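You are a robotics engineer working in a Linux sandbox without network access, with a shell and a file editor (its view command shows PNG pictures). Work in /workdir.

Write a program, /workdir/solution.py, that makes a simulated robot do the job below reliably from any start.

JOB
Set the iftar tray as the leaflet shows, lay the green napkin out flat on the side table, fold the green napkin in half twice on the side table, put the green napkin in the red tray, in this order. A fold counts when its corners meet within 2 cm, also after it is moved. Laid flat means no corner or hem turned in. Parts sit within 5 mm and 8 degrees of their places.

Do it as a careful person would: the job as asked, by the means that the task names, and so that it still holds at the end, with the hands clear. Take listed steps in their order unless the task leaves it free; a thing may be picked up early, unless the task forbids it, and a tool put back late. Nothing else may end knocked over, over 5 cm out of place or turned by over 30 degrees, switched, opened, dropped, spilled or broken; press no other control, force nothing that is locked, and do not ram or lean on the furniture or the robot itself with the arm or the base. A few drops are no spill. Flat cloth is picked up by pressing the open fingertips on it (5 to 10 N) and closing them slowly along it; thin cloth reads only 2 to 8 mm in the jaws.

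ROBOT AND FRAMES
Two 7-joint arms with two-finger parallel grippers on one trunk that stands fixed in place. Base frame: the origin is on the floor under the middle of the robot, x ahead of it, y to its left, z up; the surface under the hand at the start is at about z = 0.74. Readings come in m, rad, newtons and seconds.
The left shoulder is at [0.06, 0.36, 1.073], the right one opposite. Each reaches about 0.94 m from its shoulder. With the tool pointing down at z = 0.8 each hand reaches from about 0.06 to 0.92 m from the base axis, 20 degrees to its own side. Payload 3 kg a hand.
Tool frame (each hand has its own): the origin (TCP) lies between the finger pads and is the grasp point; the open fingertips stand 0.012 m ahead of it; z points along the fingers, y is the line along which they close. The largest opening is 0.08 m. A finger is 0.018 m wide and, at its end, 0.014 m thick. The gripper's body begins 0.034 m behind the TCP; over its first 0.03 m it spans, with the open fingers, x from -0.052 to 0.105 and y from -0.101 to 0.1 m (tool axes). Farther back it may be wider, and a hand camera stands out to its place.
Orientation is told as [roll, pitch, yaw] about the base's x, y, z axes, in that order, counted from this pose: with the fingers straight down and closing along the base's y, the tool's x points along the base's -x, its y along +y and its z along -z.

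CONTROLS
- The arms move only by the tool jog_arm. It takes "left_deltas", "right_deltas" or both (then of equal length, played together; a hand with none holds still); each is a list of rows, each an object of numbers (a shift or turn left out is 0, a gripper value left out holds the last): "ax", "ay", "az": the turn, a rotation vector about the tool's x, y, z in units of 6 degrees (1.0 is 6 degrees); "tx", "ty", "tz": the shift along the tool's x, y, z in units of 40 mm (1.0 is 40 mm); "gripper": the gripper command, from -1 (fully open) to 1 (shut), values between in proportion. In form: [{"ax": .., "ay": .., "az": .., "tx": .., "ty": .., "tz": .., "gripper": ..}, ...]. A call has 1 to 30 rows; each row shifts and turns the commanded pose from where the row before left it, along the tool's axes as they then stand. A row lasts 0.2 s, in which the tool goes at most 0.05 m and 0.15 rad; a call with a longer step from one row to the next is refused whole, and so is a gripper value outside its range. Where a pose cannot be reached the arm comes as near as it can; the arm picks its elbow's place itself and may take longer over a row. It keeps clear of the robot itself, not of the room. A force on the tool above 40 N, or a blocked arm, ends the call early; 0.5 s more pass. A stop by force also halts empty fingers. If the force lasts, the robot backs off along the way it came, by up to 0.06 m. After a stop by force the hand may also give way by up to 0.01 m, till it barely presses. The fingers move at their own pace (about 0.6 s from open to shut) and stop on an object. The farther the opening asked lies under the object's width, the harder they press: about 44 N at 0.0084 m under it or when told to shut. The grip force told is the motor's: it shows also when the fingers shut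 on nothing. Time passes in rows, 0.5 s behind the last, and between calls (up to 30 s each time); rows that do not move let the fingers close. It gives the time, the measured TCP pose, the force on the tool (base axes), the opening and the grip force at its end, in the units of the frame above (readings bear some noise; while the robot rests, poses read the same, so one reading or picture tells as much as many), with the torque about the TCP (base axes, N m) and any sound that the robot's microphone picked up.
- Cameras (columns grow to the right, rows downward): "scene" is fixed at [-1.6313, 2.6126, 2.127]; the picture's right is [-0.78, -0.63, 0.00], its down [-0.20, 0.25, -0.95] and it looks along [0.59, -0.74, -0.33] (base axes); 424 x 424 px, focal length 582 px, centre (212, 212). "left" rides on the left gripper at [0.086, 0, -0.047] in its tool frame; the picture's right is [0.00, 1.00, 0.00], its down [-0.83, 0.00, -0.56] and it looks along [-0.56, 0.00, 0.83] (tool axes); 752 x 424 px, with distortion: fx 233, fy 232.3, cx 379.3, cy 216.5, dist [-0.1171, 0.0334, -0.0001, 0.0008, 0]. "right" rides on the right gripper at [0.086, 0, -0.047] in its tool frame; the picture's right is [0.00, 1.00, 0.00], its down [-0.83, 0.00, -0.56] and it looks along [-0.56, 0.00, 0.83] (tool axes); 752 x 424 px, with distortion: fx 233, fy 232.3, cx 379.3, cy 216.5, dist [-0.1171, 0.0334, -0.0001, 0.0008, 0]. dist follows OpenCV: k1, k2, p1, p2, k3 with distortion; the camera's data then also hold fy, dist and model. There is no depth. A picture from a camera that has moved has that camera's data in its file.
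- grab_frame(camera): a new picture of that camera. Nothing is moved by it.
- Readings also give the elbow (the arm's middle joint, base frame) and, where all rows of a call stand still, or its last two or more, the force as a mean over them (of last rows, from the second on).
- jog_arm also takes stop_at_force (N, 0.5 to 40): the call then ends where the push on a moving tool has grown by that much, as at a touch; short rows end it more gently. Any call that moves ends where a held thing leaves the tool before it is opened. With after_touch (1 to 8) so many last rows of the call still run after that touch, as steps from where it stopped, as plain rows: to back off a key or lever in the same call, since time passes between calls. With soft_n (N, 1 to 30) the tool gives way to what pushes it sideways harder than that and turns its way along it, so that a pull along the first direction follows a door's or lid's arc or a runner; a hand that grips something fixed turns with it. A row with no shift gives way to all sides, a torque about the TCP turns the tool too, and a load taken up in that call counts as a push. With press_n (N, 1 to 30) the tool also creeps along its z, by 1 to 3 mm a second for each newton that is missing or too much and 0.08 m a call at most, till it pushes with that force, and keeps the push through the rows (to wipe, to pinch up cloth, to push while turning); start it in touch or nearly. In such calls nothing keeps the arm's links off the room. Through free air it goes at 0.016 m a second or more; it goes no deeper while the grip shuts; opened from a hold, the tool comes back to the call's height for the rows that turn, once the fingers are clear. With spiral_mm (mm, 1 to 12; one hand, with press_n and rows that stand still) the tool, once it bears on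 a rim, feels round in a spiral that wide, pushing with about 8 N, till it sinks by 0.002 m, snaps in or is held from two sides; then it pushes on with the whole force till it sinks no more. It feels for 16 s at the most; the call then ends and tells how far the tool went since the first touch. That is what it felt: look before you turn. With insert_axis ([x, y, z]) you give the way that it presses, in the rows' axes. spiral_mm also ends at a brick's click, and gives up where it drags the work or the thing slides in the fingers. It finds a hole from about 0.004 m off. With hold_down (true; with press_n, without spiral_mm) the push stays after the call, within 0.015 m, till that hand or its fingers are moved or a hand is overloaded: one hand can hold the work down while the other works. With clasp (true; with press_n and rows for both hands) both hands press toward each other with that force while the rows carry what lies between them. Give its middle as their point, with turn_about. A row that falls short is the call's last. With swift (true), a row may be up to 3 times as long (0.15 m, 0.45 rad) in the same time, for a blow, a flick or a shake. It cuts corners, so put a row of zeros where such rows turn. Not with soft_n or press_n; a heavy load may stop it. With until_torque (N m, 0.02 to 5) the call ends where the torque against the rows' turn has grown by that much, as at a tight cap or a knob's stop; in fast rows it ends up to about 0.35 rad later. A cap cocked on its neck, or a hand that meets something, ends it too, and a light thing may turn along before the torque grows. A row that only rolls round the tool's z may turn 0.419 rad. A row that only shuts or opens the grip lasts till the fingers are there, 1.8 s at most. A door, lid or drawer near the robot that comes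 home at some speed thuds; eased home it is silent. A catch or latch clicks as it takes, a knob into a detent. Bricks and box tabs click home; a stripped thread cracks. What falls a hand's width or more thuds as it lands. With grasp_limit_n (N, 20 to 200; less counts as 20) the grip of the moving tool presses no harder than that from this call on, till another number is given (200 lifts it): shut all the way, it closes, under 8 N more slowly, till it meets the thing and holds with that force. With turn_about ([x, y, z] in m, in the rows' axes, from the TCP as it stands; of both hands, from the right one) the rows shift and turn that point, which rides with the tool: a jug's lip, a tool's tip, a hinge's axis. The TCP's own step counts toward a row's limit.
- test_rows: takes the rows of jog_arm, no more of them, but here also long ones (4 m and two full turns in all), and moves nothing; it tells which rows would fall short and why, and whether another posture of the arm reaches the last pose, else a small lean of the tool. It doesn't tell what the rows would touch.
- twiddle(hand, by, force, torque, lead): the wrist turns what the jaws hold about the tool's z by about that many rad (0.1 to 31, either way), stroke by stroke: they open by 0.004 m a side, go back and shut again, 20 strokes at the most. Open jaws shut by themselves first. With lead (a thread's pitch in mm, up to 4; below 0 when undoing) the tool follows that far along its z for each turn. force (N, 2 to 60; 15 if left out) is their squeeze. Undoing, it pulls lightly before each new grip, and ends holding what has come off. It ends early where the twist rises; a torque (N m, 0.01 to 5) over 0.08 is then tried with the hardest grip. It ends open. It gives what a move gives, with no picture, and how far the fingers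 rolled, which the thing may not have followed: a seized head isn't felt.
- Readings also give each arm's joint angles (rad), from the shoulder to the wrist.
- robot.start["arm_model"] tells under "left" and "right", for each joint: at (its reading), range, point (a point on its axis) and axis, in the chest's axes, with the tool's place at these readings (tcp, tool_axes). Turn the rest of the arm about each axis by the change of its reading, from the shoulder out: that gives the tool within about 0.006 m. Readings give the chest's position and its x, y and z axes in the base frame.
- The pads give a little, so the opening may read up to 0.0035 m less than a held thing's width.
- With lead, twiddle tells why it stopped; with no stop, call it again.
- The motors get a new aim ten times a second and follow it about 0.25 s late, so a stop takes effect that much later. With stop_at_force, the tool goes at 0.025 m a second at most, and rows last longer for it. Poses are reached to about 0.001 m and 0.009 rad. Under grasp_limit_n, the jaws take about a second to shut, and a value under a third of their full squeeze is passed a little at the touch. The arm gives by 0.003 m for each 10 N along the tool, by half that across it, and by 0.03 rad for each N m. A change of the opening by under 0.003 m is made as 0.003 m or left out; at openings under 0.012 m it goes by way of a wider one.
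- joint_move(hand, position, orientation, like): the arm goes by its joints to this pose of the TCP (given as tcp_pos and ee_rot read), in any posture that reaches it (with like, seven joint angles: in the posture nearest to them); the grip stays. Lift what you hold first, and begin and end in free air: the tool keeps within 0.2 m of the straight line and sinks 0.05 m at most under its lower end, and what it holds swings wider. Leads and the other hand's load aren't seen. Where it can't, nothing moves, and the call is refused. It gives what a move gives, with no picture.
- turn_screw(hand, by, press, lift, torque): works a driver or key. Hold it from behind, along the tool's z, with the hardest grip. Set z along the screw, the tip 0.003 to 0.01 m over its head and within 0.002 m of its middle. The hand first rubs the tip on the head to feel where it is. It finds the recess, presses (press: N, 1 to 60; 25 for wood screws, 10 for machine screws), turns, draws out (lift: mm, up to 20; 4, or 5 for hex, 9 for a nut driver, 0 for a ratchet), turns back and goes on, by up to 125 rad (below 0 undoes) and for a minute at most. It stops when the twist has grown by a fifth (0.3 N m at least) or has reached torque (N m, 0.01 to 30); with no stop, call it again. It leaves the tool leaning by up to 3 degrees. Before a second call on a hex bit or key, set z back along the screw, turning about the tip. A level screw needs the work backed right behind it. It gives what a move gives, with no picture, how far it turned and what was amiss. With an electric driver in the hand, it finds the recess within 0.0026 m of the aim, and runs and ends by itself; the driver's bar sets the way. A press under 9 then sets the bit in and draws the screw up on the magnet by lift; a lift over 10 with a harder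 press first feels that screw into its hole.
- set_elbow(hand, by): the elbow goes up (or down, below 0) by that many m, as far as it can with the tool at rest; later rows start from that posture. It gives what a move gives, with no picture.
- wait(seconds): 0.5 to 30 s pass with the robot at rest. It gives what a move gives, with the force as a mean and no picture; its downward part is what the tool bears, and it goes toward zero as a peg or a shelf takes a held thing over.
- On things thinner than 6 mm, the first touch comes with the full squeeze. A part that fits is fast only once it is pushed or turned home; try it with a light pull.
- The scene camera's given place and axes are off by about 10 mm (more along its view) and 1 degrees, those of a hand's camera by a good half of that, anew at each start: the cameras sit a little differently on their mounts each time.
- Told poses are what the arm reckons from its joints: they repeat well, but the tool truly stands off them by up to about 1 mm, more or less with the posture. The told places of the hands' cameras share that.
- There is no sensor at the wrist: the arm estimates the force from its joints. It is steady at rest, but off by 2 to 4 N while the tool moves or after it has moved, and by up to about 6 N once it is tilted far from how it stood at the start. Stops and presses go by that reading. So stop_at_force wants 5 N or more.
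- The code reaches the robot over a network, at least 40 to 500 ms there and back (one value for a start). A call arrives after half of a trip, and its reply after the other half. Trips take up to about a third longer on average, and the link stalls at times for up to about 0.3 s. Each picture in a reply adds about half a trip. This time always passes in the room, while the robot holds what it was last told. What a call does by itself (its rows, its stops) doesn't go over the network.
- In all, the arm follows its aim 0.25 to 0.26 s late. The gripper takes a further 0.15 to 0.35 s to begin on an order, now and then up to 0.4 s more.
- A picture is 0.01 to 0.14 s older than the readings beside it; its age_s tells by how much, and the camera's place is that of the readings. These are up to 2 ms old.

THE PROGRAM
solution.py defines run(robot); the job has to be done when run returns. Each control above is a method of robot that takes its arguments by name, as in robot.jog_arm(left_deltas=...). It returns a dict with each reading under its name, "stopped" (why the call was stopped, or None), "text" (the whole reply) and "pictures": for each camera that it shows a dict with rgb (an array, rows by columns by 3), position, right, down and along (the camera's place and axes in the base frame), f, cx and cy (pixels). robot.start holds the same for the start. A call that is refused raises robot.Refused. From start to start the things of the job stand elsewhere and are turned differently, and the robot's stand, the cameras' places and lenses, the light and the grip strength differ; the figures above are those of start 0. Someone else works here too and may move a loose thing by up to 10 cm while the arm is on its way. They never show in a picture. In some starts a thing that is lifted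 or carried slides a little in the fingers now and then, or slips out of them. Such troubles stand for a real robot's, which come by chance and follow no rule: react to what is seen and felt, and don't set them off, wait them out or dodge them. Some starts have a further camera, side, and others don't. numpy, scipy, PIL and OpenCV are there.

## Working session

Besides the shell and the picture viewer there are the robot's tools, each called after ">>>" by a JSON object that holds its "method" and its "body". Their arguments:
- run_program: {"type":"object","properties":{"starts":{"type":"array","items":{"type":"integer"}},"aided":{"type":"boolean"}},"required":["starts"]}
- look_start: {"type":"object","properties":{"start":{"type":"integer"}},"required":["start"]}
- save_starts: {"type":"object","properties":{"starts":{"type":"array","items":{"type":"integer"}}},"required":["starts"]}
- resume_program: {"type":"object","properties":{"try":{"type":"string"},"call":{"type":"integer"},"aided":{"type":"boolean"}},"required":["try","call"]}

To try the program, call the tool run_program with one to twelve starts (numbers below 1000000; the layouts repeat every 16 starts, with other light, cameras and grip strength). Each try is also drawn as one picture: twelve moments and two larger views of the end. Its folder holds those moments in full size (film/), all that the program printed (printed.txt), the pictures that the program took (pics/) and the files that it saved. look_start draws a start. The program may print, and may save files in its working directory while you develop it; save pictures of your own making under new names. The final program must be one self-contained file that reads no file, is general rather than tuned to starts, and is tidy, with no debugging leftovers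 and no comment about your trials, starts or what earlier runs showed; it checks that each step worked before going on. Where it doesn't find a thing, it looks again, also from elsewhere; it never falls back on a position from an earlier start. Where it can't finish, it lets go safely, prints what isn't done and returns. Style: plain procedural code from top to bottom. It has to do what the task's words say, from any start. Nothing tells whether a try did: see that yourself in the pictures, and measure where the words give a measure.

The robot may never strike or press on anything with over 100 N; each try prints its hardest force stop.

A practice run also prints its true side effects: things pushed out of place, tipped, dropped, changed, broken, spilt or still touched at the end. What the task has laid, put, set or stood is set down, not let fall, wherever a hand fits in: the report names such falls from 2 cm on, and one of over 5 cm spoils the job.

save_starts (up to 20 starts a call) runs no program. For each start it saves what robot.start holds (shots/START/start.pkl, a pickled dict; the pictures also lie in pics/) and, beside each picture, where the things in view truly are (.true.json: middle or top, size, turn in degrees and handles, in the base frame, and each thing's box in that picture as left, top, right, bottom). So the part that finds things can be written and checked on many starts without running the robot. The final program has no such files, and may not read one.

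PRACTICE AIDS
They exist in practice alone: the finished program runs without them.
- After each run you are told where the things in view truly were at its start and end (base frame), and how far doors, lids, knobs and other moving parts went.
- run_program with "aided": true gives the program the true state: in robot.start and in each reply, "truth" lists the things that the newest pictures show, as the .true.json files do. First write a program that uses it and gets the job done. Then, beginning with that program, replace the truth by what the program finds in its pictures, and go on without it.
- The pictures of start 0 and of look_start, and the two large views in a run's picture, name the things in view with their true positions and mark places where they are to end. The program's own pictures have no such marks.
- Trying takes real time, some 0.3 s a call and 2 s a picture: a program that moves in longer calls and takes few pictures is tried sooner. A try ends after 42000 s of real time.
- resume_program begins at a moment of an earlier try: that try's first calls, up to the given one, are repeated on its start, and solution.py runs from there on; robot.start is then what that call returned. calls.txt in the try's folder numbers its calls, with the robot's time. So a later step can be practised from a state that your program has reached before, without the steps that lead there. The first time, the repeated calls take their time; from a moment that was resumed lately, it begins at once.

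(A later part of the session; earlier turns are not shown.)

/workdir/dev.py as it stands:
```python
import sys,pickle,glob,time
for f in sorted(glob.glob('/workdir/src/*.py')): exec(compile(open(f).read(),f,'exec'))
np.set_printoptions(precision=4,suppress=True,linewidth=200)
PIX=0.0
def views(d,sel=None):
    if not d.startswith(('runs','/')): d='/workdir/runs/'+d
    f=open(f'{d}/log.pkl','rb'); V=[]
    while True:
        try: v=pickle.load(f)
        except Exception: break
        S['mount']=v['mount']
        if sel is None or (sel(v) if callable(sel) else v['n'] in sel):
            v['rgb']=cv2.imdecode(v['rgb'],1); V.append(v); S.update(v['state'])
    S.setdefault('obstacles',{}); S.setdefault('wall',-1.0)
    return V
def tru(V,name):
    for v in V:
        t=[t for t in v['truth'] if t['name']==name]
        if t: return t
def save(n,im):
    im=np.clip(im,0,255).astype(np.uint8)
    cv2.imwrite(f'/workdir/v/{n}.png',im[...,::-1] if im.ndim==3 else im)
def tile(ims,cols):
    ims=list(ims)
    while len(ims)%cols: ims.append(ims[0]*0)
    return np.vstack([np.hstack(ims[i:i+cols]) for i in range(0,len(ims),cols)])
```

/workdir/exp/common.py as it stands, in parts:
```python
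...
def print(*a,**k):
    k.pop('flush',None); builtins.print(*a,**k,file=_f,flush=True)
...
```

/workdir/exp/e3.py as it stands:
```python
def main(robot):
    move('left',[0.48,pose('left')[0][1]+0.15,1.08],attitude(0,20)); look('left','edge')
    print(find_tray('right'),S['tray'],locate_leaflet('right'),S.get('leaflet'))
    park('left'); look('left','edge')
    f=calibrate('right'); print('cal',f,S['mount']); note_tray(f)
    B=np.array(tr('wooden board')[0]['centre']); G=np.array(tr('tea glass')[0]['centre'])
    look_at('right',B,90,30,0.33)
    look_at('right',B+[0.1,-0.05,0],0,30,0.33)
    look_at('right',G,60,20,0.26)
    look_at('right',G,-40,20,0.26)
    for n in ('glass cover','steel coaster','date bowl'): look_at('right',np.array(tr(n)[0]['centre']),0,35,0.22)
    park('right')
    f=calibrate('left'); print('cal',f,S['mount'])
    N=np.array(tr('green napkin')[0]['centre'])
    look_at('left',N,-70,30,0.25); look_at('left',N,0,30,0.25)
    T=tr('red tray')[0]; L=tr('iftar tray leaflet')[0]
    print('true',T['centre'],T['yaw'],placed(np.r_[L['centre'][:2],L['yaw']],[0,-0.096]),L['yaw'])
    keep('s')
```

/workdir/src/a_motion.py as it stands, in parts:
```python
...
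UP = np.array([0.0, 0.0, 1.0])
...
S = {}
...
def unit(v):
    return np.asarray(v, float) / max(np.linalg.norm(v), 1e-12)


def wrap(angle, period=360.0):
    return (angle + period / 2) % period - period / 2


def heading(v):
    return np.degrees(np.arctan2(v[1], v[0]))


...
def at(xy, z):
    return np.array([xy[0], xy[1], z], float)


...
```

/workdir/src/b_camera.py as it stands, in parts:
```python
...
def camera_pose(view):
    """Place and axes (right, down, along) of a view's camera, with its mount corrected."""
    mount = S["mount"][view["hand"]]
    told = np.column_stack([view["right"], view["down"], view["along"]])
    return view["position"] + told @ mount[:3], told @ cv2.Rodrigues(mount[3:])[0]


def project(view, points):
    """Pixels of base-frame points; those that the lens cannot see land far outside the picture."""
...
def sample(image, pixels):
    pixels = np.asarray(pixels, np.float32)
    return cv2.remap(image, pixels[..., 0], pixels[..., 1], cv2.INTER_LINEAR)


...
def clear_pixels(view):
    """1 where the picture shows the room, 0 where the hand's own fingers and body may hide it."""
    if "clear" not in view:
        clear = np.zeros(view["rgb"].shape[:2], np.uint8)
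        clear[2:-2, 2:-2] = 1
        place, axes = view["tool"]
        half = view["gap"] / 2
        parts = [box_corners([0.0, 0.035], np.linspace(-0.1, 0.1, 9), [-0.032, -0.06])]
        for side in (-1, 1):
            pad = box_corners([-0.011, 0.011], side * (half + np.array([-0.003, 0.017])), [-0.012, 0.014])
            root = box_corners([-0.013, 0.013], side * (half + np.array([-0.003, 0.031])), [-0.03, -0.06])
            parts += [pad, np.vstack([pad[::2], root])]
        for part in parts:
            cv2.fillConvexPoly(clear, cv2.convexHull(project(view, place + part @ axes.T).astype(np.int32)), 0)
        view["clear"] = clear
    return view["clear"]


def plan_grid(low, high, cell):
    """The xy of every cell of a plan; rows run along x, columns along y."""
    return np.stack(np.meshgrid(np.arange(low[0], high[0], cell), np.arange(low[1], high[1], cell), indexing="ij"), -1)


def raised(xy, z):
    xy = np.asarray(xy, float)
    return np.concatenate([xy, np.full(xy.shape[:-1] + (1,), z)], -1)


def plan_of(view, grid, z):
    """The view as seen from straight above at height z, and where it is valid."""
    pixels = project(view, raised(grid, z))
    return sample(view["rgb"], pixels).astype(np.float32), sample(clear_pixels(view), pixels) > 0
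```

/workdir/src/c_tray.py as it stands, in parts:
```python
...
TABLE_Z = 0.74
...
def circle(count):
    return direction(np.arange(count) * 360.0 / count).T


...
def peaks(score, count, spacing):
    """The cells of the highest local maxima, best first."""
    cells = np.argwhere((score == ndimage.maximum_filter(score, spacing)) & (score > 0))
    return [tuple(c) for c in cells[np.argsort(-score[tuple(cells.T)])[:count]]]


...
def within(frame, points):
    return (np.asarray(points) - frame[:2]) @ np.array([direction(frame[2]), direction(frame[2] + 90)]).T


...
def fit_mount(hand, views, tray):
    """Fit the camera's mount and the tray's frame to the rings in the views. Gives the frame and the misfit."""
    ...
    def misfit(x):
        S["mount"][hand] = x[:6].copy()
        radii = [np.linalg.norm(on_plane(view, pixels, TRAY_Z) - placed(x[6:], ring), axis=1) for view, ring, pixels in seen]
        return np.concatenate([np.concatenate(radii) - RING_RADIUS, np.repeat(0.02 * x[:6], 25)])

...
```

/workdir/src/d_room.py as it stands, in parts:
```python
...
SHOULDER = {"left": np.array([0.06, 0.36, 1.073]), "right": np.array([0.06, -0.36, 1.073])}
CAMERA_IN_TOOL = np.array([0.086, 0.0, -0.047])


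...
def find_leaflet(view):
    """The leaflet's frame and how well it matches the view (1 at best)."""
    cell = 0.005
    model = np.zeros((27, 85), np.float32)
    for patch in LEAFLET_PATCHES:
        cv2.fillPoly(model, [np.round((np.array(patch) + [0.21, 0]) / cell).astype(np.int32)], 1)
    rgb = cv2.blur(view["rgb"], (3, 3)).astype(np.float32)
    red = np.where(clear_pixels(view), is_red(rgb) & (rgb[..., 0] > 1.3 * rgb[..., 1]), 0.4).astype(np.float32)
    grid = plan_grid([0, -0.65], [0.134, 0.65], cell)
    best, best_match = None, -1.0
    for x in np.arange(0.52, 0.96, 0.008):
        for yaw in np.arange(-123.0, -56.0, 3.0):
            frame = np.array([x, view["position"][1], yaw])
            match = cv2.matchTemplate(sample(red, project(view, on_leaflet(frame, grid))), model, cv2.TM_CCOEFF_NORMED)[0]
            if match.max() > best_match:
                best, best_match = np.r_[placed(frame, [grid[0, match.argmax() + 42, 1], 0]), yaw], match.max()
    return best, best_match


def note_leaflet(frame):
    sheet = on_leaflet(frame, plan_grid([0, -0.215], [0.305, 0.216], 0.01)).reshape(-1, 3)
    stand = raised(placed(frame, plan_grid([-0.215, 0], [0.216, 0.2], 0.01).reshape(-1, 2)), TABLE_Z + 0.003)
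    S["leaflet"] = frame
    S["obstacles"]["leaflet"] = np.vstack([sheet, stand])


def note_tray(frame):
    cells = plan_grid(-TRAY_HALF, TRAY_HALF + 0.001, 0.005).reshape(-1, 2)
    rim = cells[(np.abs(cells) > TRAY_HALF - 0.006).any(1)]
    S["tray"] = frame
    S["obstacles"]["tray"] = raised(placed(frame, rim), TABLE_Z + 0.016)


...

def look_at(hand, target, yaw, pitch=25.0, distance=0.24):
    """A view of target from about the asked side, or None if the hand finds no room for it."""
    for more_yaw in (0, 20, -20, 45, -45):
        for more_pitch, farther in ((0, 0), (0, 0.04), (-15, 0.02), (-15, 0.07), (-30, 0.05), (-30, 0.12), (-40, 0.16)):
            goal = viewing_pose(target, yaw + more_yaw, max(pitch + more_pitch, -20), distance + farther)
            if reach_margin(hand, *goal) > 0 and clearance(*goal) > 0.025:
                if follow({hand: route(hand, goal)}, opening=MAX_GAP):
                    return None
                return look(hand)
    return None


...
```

```bash
cd /workdir
cat > t3.py <<'E'
from dev import *
import dev
src=open('src/c_tray.py').read()
for name,w,usetcp in (('prior.02',0.02,0),('prior.005',0.005,0),('tcp',0.005,1)):
  exec(src.replace('0.02 * x[:6]',f'{w} * x[:6]'),dev.__dict__)
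  E=[]
  for s in (0,1,2,3,4,6,7,8,9,10,11,14):
    V=views(f'005_start{s}',range(4,8)); T=tru(V,'red tray')[0]
    if usetcp:
        for v in V:
            p,A=v['tool']; v['position']=p+A@CAMERA_IN_TOOL; v['right']=A@[0,1,0]; v['down']=A@[-0.827,0,-0.5622]; v['along']=A@[-0.5622,0,0.827]
    S['mount']['right']=np.zeros(6)
    f,m=dev.fit_mount('right',V,S['tray']); E.append(np.r_[(f[:2]-T['centre'][:2])*1000,m*1000])
  E=np.array(E); print(name,np.sqrt((E**2).mean(0))); print(E.T.round(1))
E
python3 t3.py
cat > t4.py <<'E'
from dev import *
ims=[]
for s in (0,1,6,7,8,9,10,14):
    V=views(f'005_start{s}',range(9,15))
    for k,n in ((0,'tea glass'),(1,'tea glass'),(2,'tea glass'),(3,'glass cover'),(4,'steel coaster'),(5,'date bowl')):
        c=project(V[k],np.array(tru(V,n)[0]['centre']))
        im=cv2.getRectSubPix(V[k]['rgb'],(120,120),tuple(map(float,c)))[::-1,::-1]
        ims.append(cv2.resize(im,None,fx=1.8,fy=1.8,interpolation=cv2.INTER_CUBIC).transpose(1,0,2))
save('a',tile(ims,6).transpose(1,0,2))
E
python3 t4.py
```

```text
prior.02 [1.215  1.0954 0.2459]
[[ 2.1  0.8 -0.5 -1.8  0.4  0.2 -0.6  0.1 -0.1  1.3  1.5 -2.1]
 [-2.  -1.  -1.7 -0.2  0.1 -0.2 -0.7 -0.8  1.   1.5  0.4  1.2]
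 [ 0.5  0.2  0.1  0.2  0.2  0.2  0.1  0.2  0.3  0.3  0.2  0.2]]
prior.005 [1.215  1.0764 0.2393]
[[ 2.   0.7 -0.5 -1.8  0.4  0.1 -0.6  0.1 -0.1  1.3  1.5 -2.3]
 [-1.8 -1.3 -1.7  0.   0.1 -0.1 -0.7 -0.7  1.2  1.8  0.4  0.5]
 [ 0.5  0.2  0.1  0.2  0.2  0.2  0.1  0.2  0.3  0.3  0.2  0.2]]
tcp [1.2508 0.7377 0.2024]
[[ 1.8  1.  -1.4 -0.8  0.9 -0.4 -1.2 -1.3  0.7  1.1  2.3 -1.1]
 [-0.4 -1.6 -1.5 -0.2  0.2 -0.6  0.1  0.  -0.8  0.  -0.6  0.6]
 [ 0.4  0.2  0.2  0.2  0.2  0.1  0.1  0.2  0.2  0.1  0.2  0.2]]
```

View /workdir/v/a.png

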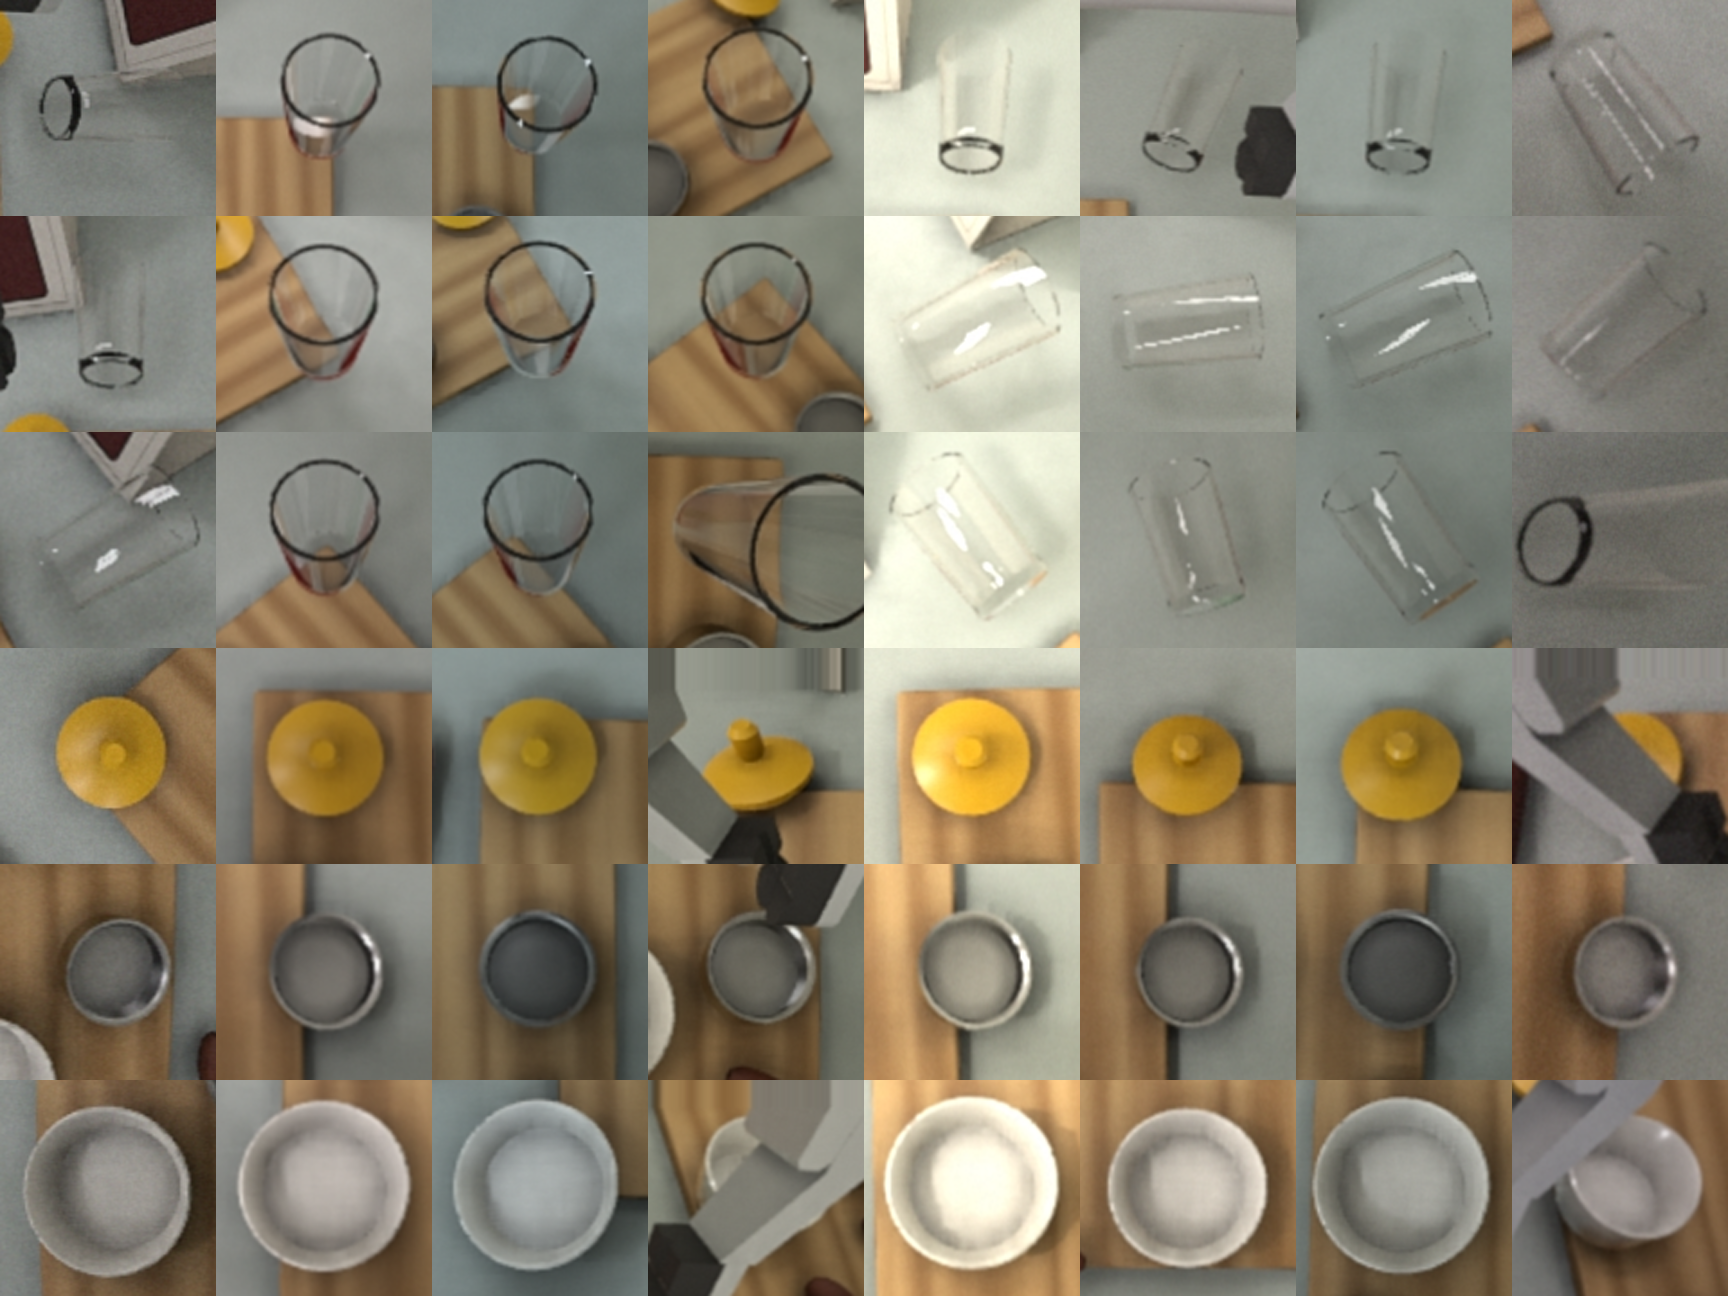

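```bash
cd /workdir && python3 - <<'E'
p='/workdir/src/b_camera.py'; s=open(p).read()
s=s.replace('''    told = np.column_stack([view["right"], view["down"], view["along"]])
    return view["position"] + told @ mount[:3], told @ cv2.Rodrigues(mount[3:])[0]''','''    place, axes = view["tool"]
    return place + axes @ (CAMERA_PLACE + CAMERA_AXES @ mount[:3]), axes @ CAMERA_AXES @ cv2.Rodrigues(mount[3:])[0]''')
s=s.replace('''cameras

def look''','''cameras

# A hand's camera in its tool frame, as built; the true mount is measured at each start.
CAMERA_PLACE = np.array([0.086, 0.0, -0.047])
CAMERA_AXES = np.array([[0.0, 1.0, 0.0], [-0.827, 0.0, -0.5622], [-0.5622, 0.0, 0.827]]).T


def look''')
open(p,'w').write(s)
p='/workdir/src/d_room.py'; s=open(p).read()
s=s.replace('CAMERA_IN_TOOL = np.array([0.086, 0.0, -0.047])\n','').replace('CAMERA_IN_TOOL','CAMERA_PLACE')
open(p,'w').write(s)
p='/workdir/src/c_tray.py'; s=open(p).read()
s=s.replace('0.02 * x[:6]','0.01 * x[:6]')
open(p,'w').write(s)
E
cat > src/e_parts.py <<'E'


# ---------------------------------------------------------------- finding the parts

# A part is known by a point on its axis and that axis: the middle of the rim for the coaster, the bowl
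# and the glass, the middle of the disc for the cover, the middle for a date.
RADIUS = {"coaster": 0.0297, "bowl": 0.0417, "glass": 0.029, "cover": 0.031, "date": 0.009}
HEIGHT = {"coaster": 0.016, "bowl": 0.025, "glass": 0.088, "cover": 0.009, "date": 0.0087}    # of that point
GLASS_FOOT_RADIUS = 0.024
GLASS_SLOPE = np.arctan2(RADIUS["glass"] - GLASS_FOOT_RADIUS, HEIGHT["glass"])
KNOB_RADIUS = 0.007
KNOB_TOP = 0.024       # above the cover's disc
DATE_LENGTH = 0.036
BOARD_Z = 0.75


def line_maps(view):
    """For eight directions, how clearly an edge or a thin line runs that way through each pixel."""
    if "lines" not in view:
        rgb = view["rgb"].astype(np.float32)
        rows, columns = np.mgrid[-7:8, -7:8]
        energy = []
        for angle in np.arange(8) * np.pi / 8:
            along = columns * np.cos(angle) + rows * np.sin(angle)
            across = rows * np.cos(angle) - columns * np.sin(angle)
            bell = np.exp(-along ** 2 / 14 - across ** 2 / 2.2)
            kernels = [shape * bell - bell * (shape * bell).sum() / bell.sum() for shape in (across, across ** 2)]
            energy.append(np.sqrt(sum(cv2.filter2D(channel, -1, kernel / np.linalg.norm(kernel)) ** 2 for kernel in kernels
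                                      for channel in (rgb.mean(2), 0.4 * (rgb[..., 0] - rgb[..., 2])))))
        energy = np.array(energy)
        usual = energy.mean(0)
        scale = 1.5 * np.median(usual) + 0.7 * cv2.GaussianBlur(usual, (0, 0), 5) + 0.7 * energy.max(0) + 1.0
        view["lines"] = ((energy - usual) / scale * clear_pixels(view)).astype(np.float16)
    return view["lines"]


def crosswise(axis, hint):
    """Two unit vectors across each axis, the first also across hint."""
    first = np.cross(axis, hint)
    first /= np.linalg.norm(first, axis=-1, keepdims=True) + 1e-12
    return first, np.cross(axis, first)


def loop(centre, first, second, count):
    spokes = circle(count)[np.r_[:count, 0]]
    return centre[:, None] + spokes[:, :1] * first[:, None] + spokes[:, 1:] * second[:, None]


def outlines(kind, centre, axis, eye):
    """The curves by which a part shows from eye, for a stack of its possible poses."""
    if kind == "date":
        def stretch(v, factor):
            return v + axis * (v * axis).sum(1, keepdims=True) * (factor - 1)
        factor = DATE_LENGTH / 2 / RADIUS[kind]
        sight = stretch(eye - centre, 1 / factor)
        first, second = crosswise(sight / np.linalg.norm(sight, axis=1, keepdims=True), axis)
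        return [loop(centre, stretch(first, factor) * RADIUS[kind], stretch(second, factor) * RADIUS[kind], 24)]
    first, second = crosswise(axis, eye - centre)
    radius = RADIUS[kind] - (0.0 if kind == "cover" else 0.0007)
    curves = [loop(centre, first * radius, second * radius, 20 if kind == "glass" else 36)]
    if kind == "cover":
        curves.append(loop(centre + KNOB_TOP * axis, first * KNOB_RADIUS, second * KNOB_RADIUS, 12))
    if kind == "glass":
        foot = centre - HEIGHT[kind] * axis
        curves.append(loop(foot, first * GLASS_FOOT_RADIUS, second * GLASS_FOOT_RADIUS, 14))
        curves += [np.linspace(foot + side * first * GLASS_FOOT_RADIUS, centre + side * first * radius, 11, axis=1) for side in (-1, 1)]
    return curves


def outline_match(views, kind, centre, axis):
    """How well each pose's outlines lie on lines in the views, from about 0 to 1."""
    total, seen = np.zeros(len(centre)), np.zeros(len(centre))
    for view in views:
        curves = [project(view, curve) for curve in outlines(kind, centre, axis, camera_pose(view)[0])]
        middle = np.concatenate([(c[:, 1:] + c[:, :-1]) / 2 for c in curves], 1)
        way = np.concatenate([c[:, 1:] - c[:, :-1] for c in curves], 1)
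        layer = np.round(np.arctan2(way[..., 1], way[..., 0]) * 8 / np.pi).astype(int) % 8
        maps = line_maps(view)
        middle = np.clip(middle, 0, np.array(maps.shape[:0:-1]) - 1.001)
        (column, row), (u, v) = np.moveaxis(middle.astype(int), -1, 0), np.moveaxis(middle % 1, -1, 0)
        total += ((maps[layer, row, column] * (1 - u) + maps[layer, row, column + 1] * u) * (1 - v)
                  + (maps[layer, row + 1, column] * (1 - u) + maps[layer, row + 1, column + 1] * u) * v).mean(1)
        seen += clear_pixels(view)[row, column].mean(1)
    return total / np.maximum(seen, max(0.8, 0.6 * len(views)))


def refine(views, part, shift=0.004, lean=0.1, rise=None):
    """The pose near the part's that matches the views best."""
    random = np.random.default_rng(0)
    mean = np.r_[part["centre"], part["axis"]]
    spread = np.diag([shift, shift, shift if rise is None else rise, lean, lean, lean]) ** 2
    for _ in range(9):
        tries = random.multivariate_normal(mean, spread, 240)
        tries[:, 3:] /= np.linalg.norm(tries[:, 3:], axis=1, keepdims=True)
        match = outline_match(views, part["kind"], tries[:, :3], tries[:, 3:])
        best = tries[np.argsort(-match)[:20]]
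        mean, spread = best.mean(0), 0.8 * np.cov(best.T) + 0.2 * spread
    return dict(part, centre=mean[:3], axis=unit(mean[3:]), match=float(match.max()))


def best_of(views, kind, centre, axis):
    axis = np.broadcast_to(axis, centre.shape)
    match = np.concatenate([outline_match(views, kind, centre[i:i + 2000], axis[i:i + 2000]) for i in range(0, len(centre), 2000)])
    return {"kind": kind, "centre": centre[match.argmax()], "axis": axis[match.argmax()], "match": float(match.max())}


def colour_at(views, centre, radius):
    """The median colour of a level disc over the views that see it."""
    points = raised(centre[:2] + circle(12)[None] * np.array([0.3, 0.65, 1.0])[:, None, None] * radius, centre[2])
    colours = [sample(view["rgb"], project(view, points))[sample(clear_pixels(view), project(view, points)) > 0] for view in views]
    colours = np.vstack(colours)
    return np.median(colours, 0) + 1.0 if len(colours) else np.zeros(3)


def is_yellow(rgb):
    r, g, b = np.moveaxis(rgb.astype(np.float32), -1, 0)
    return (g - b > 0.4 * r) & (r > g) & (r > 50)


def is_green(rgb):
    r, g, b = np.moveaxis(rgb.astype(np.float32), -1, 0)
    return (g - r > 0.2 * g + 2) & (g - b > 0.12 * g)


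def has_its_colour(views, part):
    kind = part["kind"]
    colour = colour_at(views, part["centre"], RADIUS[kind] * 0.65)
    if kind == "date":
        return colour[0] > 1.4 * colour[1] and not is_yellow(colour)
    if kind == "cover":
        return bool(is_yellow(colour))
    return kind == "glass" or np.ptp(colour) < 0.33 * colour.max()


def over_views(views, grid, z, measure):
    """The mean over the views of a measure of their plans at height z, leaving out the one that gives most."""
    layers = []
    for view in views:
        rgb, valid = plan_of(view, grid, z)
        layers.append(np.where(valid, measure(rgb, cv2.erode(valid.astype(np.float32), np.ones((5, 5)))), np.nan))
    count = np.isfinite(layers).sum(0)
    layers = np.nan_to_num(layers)
    return np.where(count > 1, (layers.sum(0) - 0.8 * layers.max(0)) / (count - 0.8), layers.sum(0) * (1 if len(views) == 1 else 0.3))


def roundness(rgb, valid, radius, cell):
    """For each cell of a plan, how much of a circle round it is an edge."""
    grey = cv2.GaussianBlur(np.log(rgb + 25), (0, 0), 0.7)
    slope = np.gradient(grey, axis=0) + 1j * np.gradient(grey, axis=1)
    doubled = (slope ** 2).sum(2)
    doubled *= valid / (np.abs(doubled) + 0.002)
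    reach = int(radius / cell) + 4
    offset = np.add.outer(np.arange(-reach, reach + 1), 1j * np.arange(-reach, reach + 1))
    kernel = np.exp(-((np.abs(offset) * cell - radius) / 0.003) ** 2 + 2j * np.angle(offset))
    kernel /= np.abs(kernel).sum()
    return cv2.filter2D(doubled.real.copy(), -1, kernel.real.copy()) + cv2.filter2D(doubled.imag.copy(), -1, kernel.imag.copy())


def likely_spots(views, kind, low, high, count):
    """Places within the bounds where a level part of this kind may be."""
    cell = 0.002
    grid = plan_grid(np.asarray(low) - 0.05, np.asarray(high) + 0.05, cell)
    z = 0.746 + HEIGHT[kind]

    def measure(rgb, valid):
        if kind == "cover":
            return cv2.GaussianBlur(is_yellow(rgb) * valid, (0, 0), 8)
        if kind == "date":
            light = cv2.GaussianBlur(np.log(rgb[..., 0] + rgb[..., 2] + 10), (0, 0), 1)
            dark = cv2.morphologyEx(light, cv2.MORPH_BLACKHAT, cv2.getStructuringElement(cv2.MORPH_ELLIPSE, (21, 21)))
            dark *= rgb[..., 0] > 1.3 * rgb[..., 1]
            return cv2.GaussianBlur(cv2.erode(dark, np.ones((4, 4))), (0, 0), 3)
        return roundness(rgb, valid, RADIUS[kind] - 0.001, cell)

    score = over_views(views, grid, z, measure) * ((grid > low) & (grid < high)).all(2) * off_leaflet(grid)
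    return [at(grid[spot], z) for spot in peaks(score, count, 9)]


def off_leaflet(xy):
    across, back = np.moveaxis(within(S["leaflet"], xy), -1, 0)
    return (np.abs(across) > 0.21) | (back < 0)


def lying_glass_poses(spot, reach, step):
    """Rim centres and axes of a glass that lies on its side with its middle near spot."""
    middles = raised(plan_grid(spot[:2] - reach, spot[:2] + reach, step).reshape(-1, 2), spot[2])
    axes = raised(circle(24) * np.cos(GLASS_SLOPE), np.sin(GLASS_SLOPE))
    middles, axes = np.repeat(middles, len(axes), 0), np.tile(axes, (len(middles), 1))
    return middles + axes * HEIGHT["glass"] / 2, axes


def lying_glass_spots(views, low, high, others, count):
    """Places where the views show lines that none of the other things accounts for."""
    grid = plan_grid(low, high, 0.002)
    z = TABLE_Z + 0.027
    free = off_leaflet(grid)
    for part in others:
        free &= np.linalg.norm(grid - part["centre"][:2], axis=2) > RADIUS[part["kind"]] + 0.02
    total, seen = 0.0, 0.5
    for view in views:
        pixels = project(view, raised(grid, z))
        rgb = cv2.GaussianBlur(view["rgb"].astype(np.float32), (0, 0), 1.5)
        tint = cv2.medianBlur((100 + 150 * (rgb[..., 0] - rgb[..., 2]) / (rgb.max(2) + 10)).clip(0, 255).astype(np.uint8), 9)
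        plain = (cv2.morphologyEx(tint, cv2.MORPH_GRADIENT, np.ones((11, 11))) < 22) & (clear_pixels(view) > 0)
        plain = plain.astype(np.uint8)
        sheet = project(view, S["obstacles"]["leaflet"])
        cv2.fillConvexPoly(plain, cv2.convexHull(np.clip(sheet, -30, np.array(plain.shape[::-1]) + 30).astype(np.int32)), 0)
        lines = np.maximum(line_maps(view).max(0).astype(np.float32) - 0.3, 0) * plain
        total = total + cv2.GaussianBlur(sample(lines, pixels) * free, (0, 0), 12)
        seen = seen + cv2.GaussianBlur(sample(clear_pixels(view), pixels).astype(np.float32), (0, 0), 12)
    return [at(grid[spot], z) for spot in peaks(total / seen * free, count, 25)]


def find_parts(views, kind, low, high, others=(), count=1):
    """Up to count parts of a kind within the bounds, best match first, none of them in the place of others."""
    found = []
    for spot in likely_spots(views, kind, low, high, 3 + 2 * count):
        part = {"kind": kind, "centre": spot, "axis": UP}
        if has_its_colour(views, part):
            if kind == "date":
                part = best_of(views, kind, np.tile(spot, (12, 1)), raised(circle(24)[:12], 0))
            found.append(refine(views, part, 0.003, 0.03 if kind == "glass" else 0.15))
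    if kind == "glass" and max([part["match"] for part in found], default=0) < 0.4:
        for spot in lying_glass_spots(views, low, high, others, 3):
            found.append(refine(views, best_of(views, kind, *lying_glass_poses(spot, 0.039, 0.003)), 0.003, 0.06))
    kept = []
    for part in sorted(found, key=lambda p: -p["match"]):
        apart = all(np.linalg.norm(middle_of(part) - middle_of(other)) > 0.7 * (RADIUS[kind] + RADIUS[other["kind"]])
                    for other in [*others, *kept])
        if apart and part["match"] > (0.16 if kind == "glass" else 0.28) and has_its_colour(views, part):
            kept.append(part)
    return kept[:count]


def middle_of(part):
    return part["centre"] - part["axis"] * (HEIGHT["glass"] / 2 if part["kind"] == "glass" else 0.0)


def tilt_of(part):
    """Degrees by which the part leans from the way it is to sit."""
    slope = np.degrees(np.arcsin(np.clip(part["axis"][2], -1, 1)))
    return abs(slope) if part["kind"] == "date" else 90 - slope
E
cat > t5.py <<'E'
from dev import *
NAME={'cover':'glass cover','bowl':'date bowl','coaster':'steel coaster','date':'date','glass':'tea glass'}
MID={'cover':0.0075,'bowl':-0.0125,'coaster':-0.008,'date':0,'glass':-0.044}
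def load(s):
    V=views(f'005_start{s}',lambda v:v['hand']=='right')
    S['mount']['right']=np.zeros(6); C=[v for v in V if 'calib' in v['tag']]
    note_tray(fit_mount('right',C,S['tray'])[0]); note_leaflet(S['leaflet'])
    for v in V: v.pop('clear',0)
    return V,[v for v in V if v['tag']=='look_at']
def show(p,V):
    k=p['kind']; m=p['centre']+p['axis']*MID[k]
    T=min([t for v in V for t in v['truth'] if t['name']==NAME[k]],key=lambda t:np.linalg.norm(m-t['centre']))
    return f"{k[:4]} {p['match']:.2f} {np.round((m-T['centre'])*1000).astype(int)} {tilt_of(p):.0f}/{T['tilt']}"+(f" y{wrap(heading(p['axis'])-T['yaw']-(90 if k=='glass' else 0),180):.0f}" if k=='date' or tilt_of(p)>60 else '')
if __name__=='__main__':
  for s in (0,1,2,3,4,6,7,8,9,10,11,14):
    V,W=load(s); W=W[:3]; t=time.time()
    lo,hi=[0.22,S['tray'][1]-0.55],[0.88,S['tray'][1]+0.15]
    P=[]
    for k in NAME: P+=find_parts(W,k,lo,hi,P,4 if k=='date' else 2)
    print(s,round(time.time()-t,1),' | '.join(show(p,V) for p in P))
E
python3 t5.py
```

```text
0 3.7 cove 0.43 [ 0 -1  0] 4/0 | bowl 0.59 [ 0 -2 -2] 1/0 | coas 0.49 [ 0 -3 -6] 5/0 | date 0.49 [-1 -3 -3] 4/180 y-4 | date 0.48 [ 0 -3 -2] 4/180 y1 | glas 0.35 [-100  217   -2] 76/87 y58
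1 2.4 cove 0.44 [0 0 1] 5/0 | bowl 0.60 [ 0 -1  1] 2/0 | bowl 0.29 [  -6 -167   -7] 36/0 | date 0.49 [ 0 -2 -1] 1/0 y1 | date 0.47 [ 1 -1  0] 27/27 y0 | date 0.47 [ 0 -1 -2] 6/0 y2 | glas 0.46 [ 0  0 -4] 2/0 | glas 0.21 [-62 264  -2] 7/0
2 2.4 cove 0.46 [ 0 -1  1] 4/0 | bowl 0.62 [-1 -1 -2] 2/0 | coas 0.52 [-2 -2 -4] 5/0 | date 0.54 [-2 -3 -2] 0/180 y2 | date 0.53 [-3 -3 -2] 5/0 y-1 | date 0.49 [-1 -3 -2] 2/0 y-1 | glas 0.51 [ 0 -1 -2] 0/0
3 2.3 cove 0.43 [-1 -1  2] 3/0 | bowl 0.57 [0 0 0] 2/0 | coas 0.47 [ 0 -2 -2] 7/0 | date 0.51 [ 1  0 -1] 4/180 y-1 | date 0.51 [ 0  0 -1] 3/180 y4 | date 0.44 [ 0  0 -2] 25/0 y15 | glas 0.46 [ 1 -1 -1] 2/0
4 3.7 cove 0.47 [1 0 1] 4/0 | bowl 0.63 [1 1 0] 1/0 | coas 0.46 [-1  1 -2] 4/0 | date 0.54 [1 0 0] 3/0 y1 | date 0.52 [2 0 1] 1/0 y-4 | date 0.45 [0 2 0] 5/90 y-5 | glas 0.28 [ 3  0 -5] 86/87 y0 | glas 0.22 [-149  280   16] 96/87 y83
6 2.5 cove 0.45 [-1  1  1] 4/0 | bowl 0.59 [ 2 -1  1] 13/15 | bowl 0.42 [134  88 -14] 12/15 | coas 0.50 [ 1 -2 -9] 14/0 | date 0.49 [1 0 0] 2/0 y-1 | date 0.49 [ 0  0 -1] 0/0 y-0 | date 0.44 [ 0  0 -1] 5/90 y-2 | glas 0.44 [ 0  0 -1] 1/0
7 2.4 cove 0.42 [-2  2  1] 17/22 | bowl 0.60 [-1 -1  1] 3/0 | bowl 0.29 [  12 -101   -8] 30/0 | date 0.51 [ 1 -1 -1] 6/0 y7 | date 0.51 [ 0 -1 -2] 20/0 y-7 | date 0.47 [-1  0 -2] 6/0 y1 | glas 0.45 [ 1  1 -3] 1/0
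8 3.6 cove 0.41 [-1  0  1] 1/0 | bowl 0.57 [ 0 -1  0] 2/0 | coas 0.54 [-1 -1 -6] 15/16 | date 0.49 [-1 -1 -1] 0/180 y0 | date 0.48 [ 0 -1  0] 5/0 y4 | date 0.47 [ 0 -1 -1] 4/0 y2 | glas 0.32 [0 0 0] 85/87 y6 | glas 0.24 [-340  324   -5] 90/87 y37
9 3.6 bowl 0.59 [ 0 -1  0] 1/0 | coas 0.53 [ 0 -1 -5] 14/15 | date 0.51 [ 0 -2  1] 1/0 y1 | date 0.50 [-1 -1  0] 2/180 y-3 | date 0.48 [-1 -1  0] 6/0 y-2 | glas 0.17 [-96 367   5] 85/87 y-65
10 3.7 cove 0.35 [ 0  0 -1] 16/18 | bowl 0.58 [0 0 0] 1/0 | coas 0.46 [ 0  3 -4] 6/0 | date 0.53 [0 0 1] 4/0 y-2 | date 0.46 [1 0 0] 3/0 y-3 | date 0.45 [ 1 -1  1] 31/42 y5 | glas 0.36 [-139  308   -3] 78/87 y80 | glas 0.17 [-311   20   27] 5/87
11 3.8 cove 0.45 [-1  0  0] 3/0 | bowl 0.59 [ 0 -1 -2] 1/0 | coas 0.47 [ 0 -2 -3] 6/0 | date 0.51 [ 0 -1 -1] 1/0 y-1 | date 0.50 [ 1 -1 -2] 3/180 y1 | date 0.43 [ 0 -1 -2] 5/90 y-3 | glas 0.30 [-111  377    9] 89/87 y-85 | glas 0.27 [ 5 -2 -5] 83/87 y-6
14 3.7 cove 0.39 [-1  0  0] 3/0 | bowl 0.53 [0 0 0] 3/0 | coas 0.39 [-1  2 -7] 3/0 | date 0.43 [ 0  0 -1] 3/0 y0 | date 0.41 [ 0  0 -1] 8/0 y-10 | date 0.32 [ 2 -1  1] 29/0 y38 | glas 0.24 [-235  433   -2] 82/87 y0 | glas 0.17 [-60 216  14] 4/87
```

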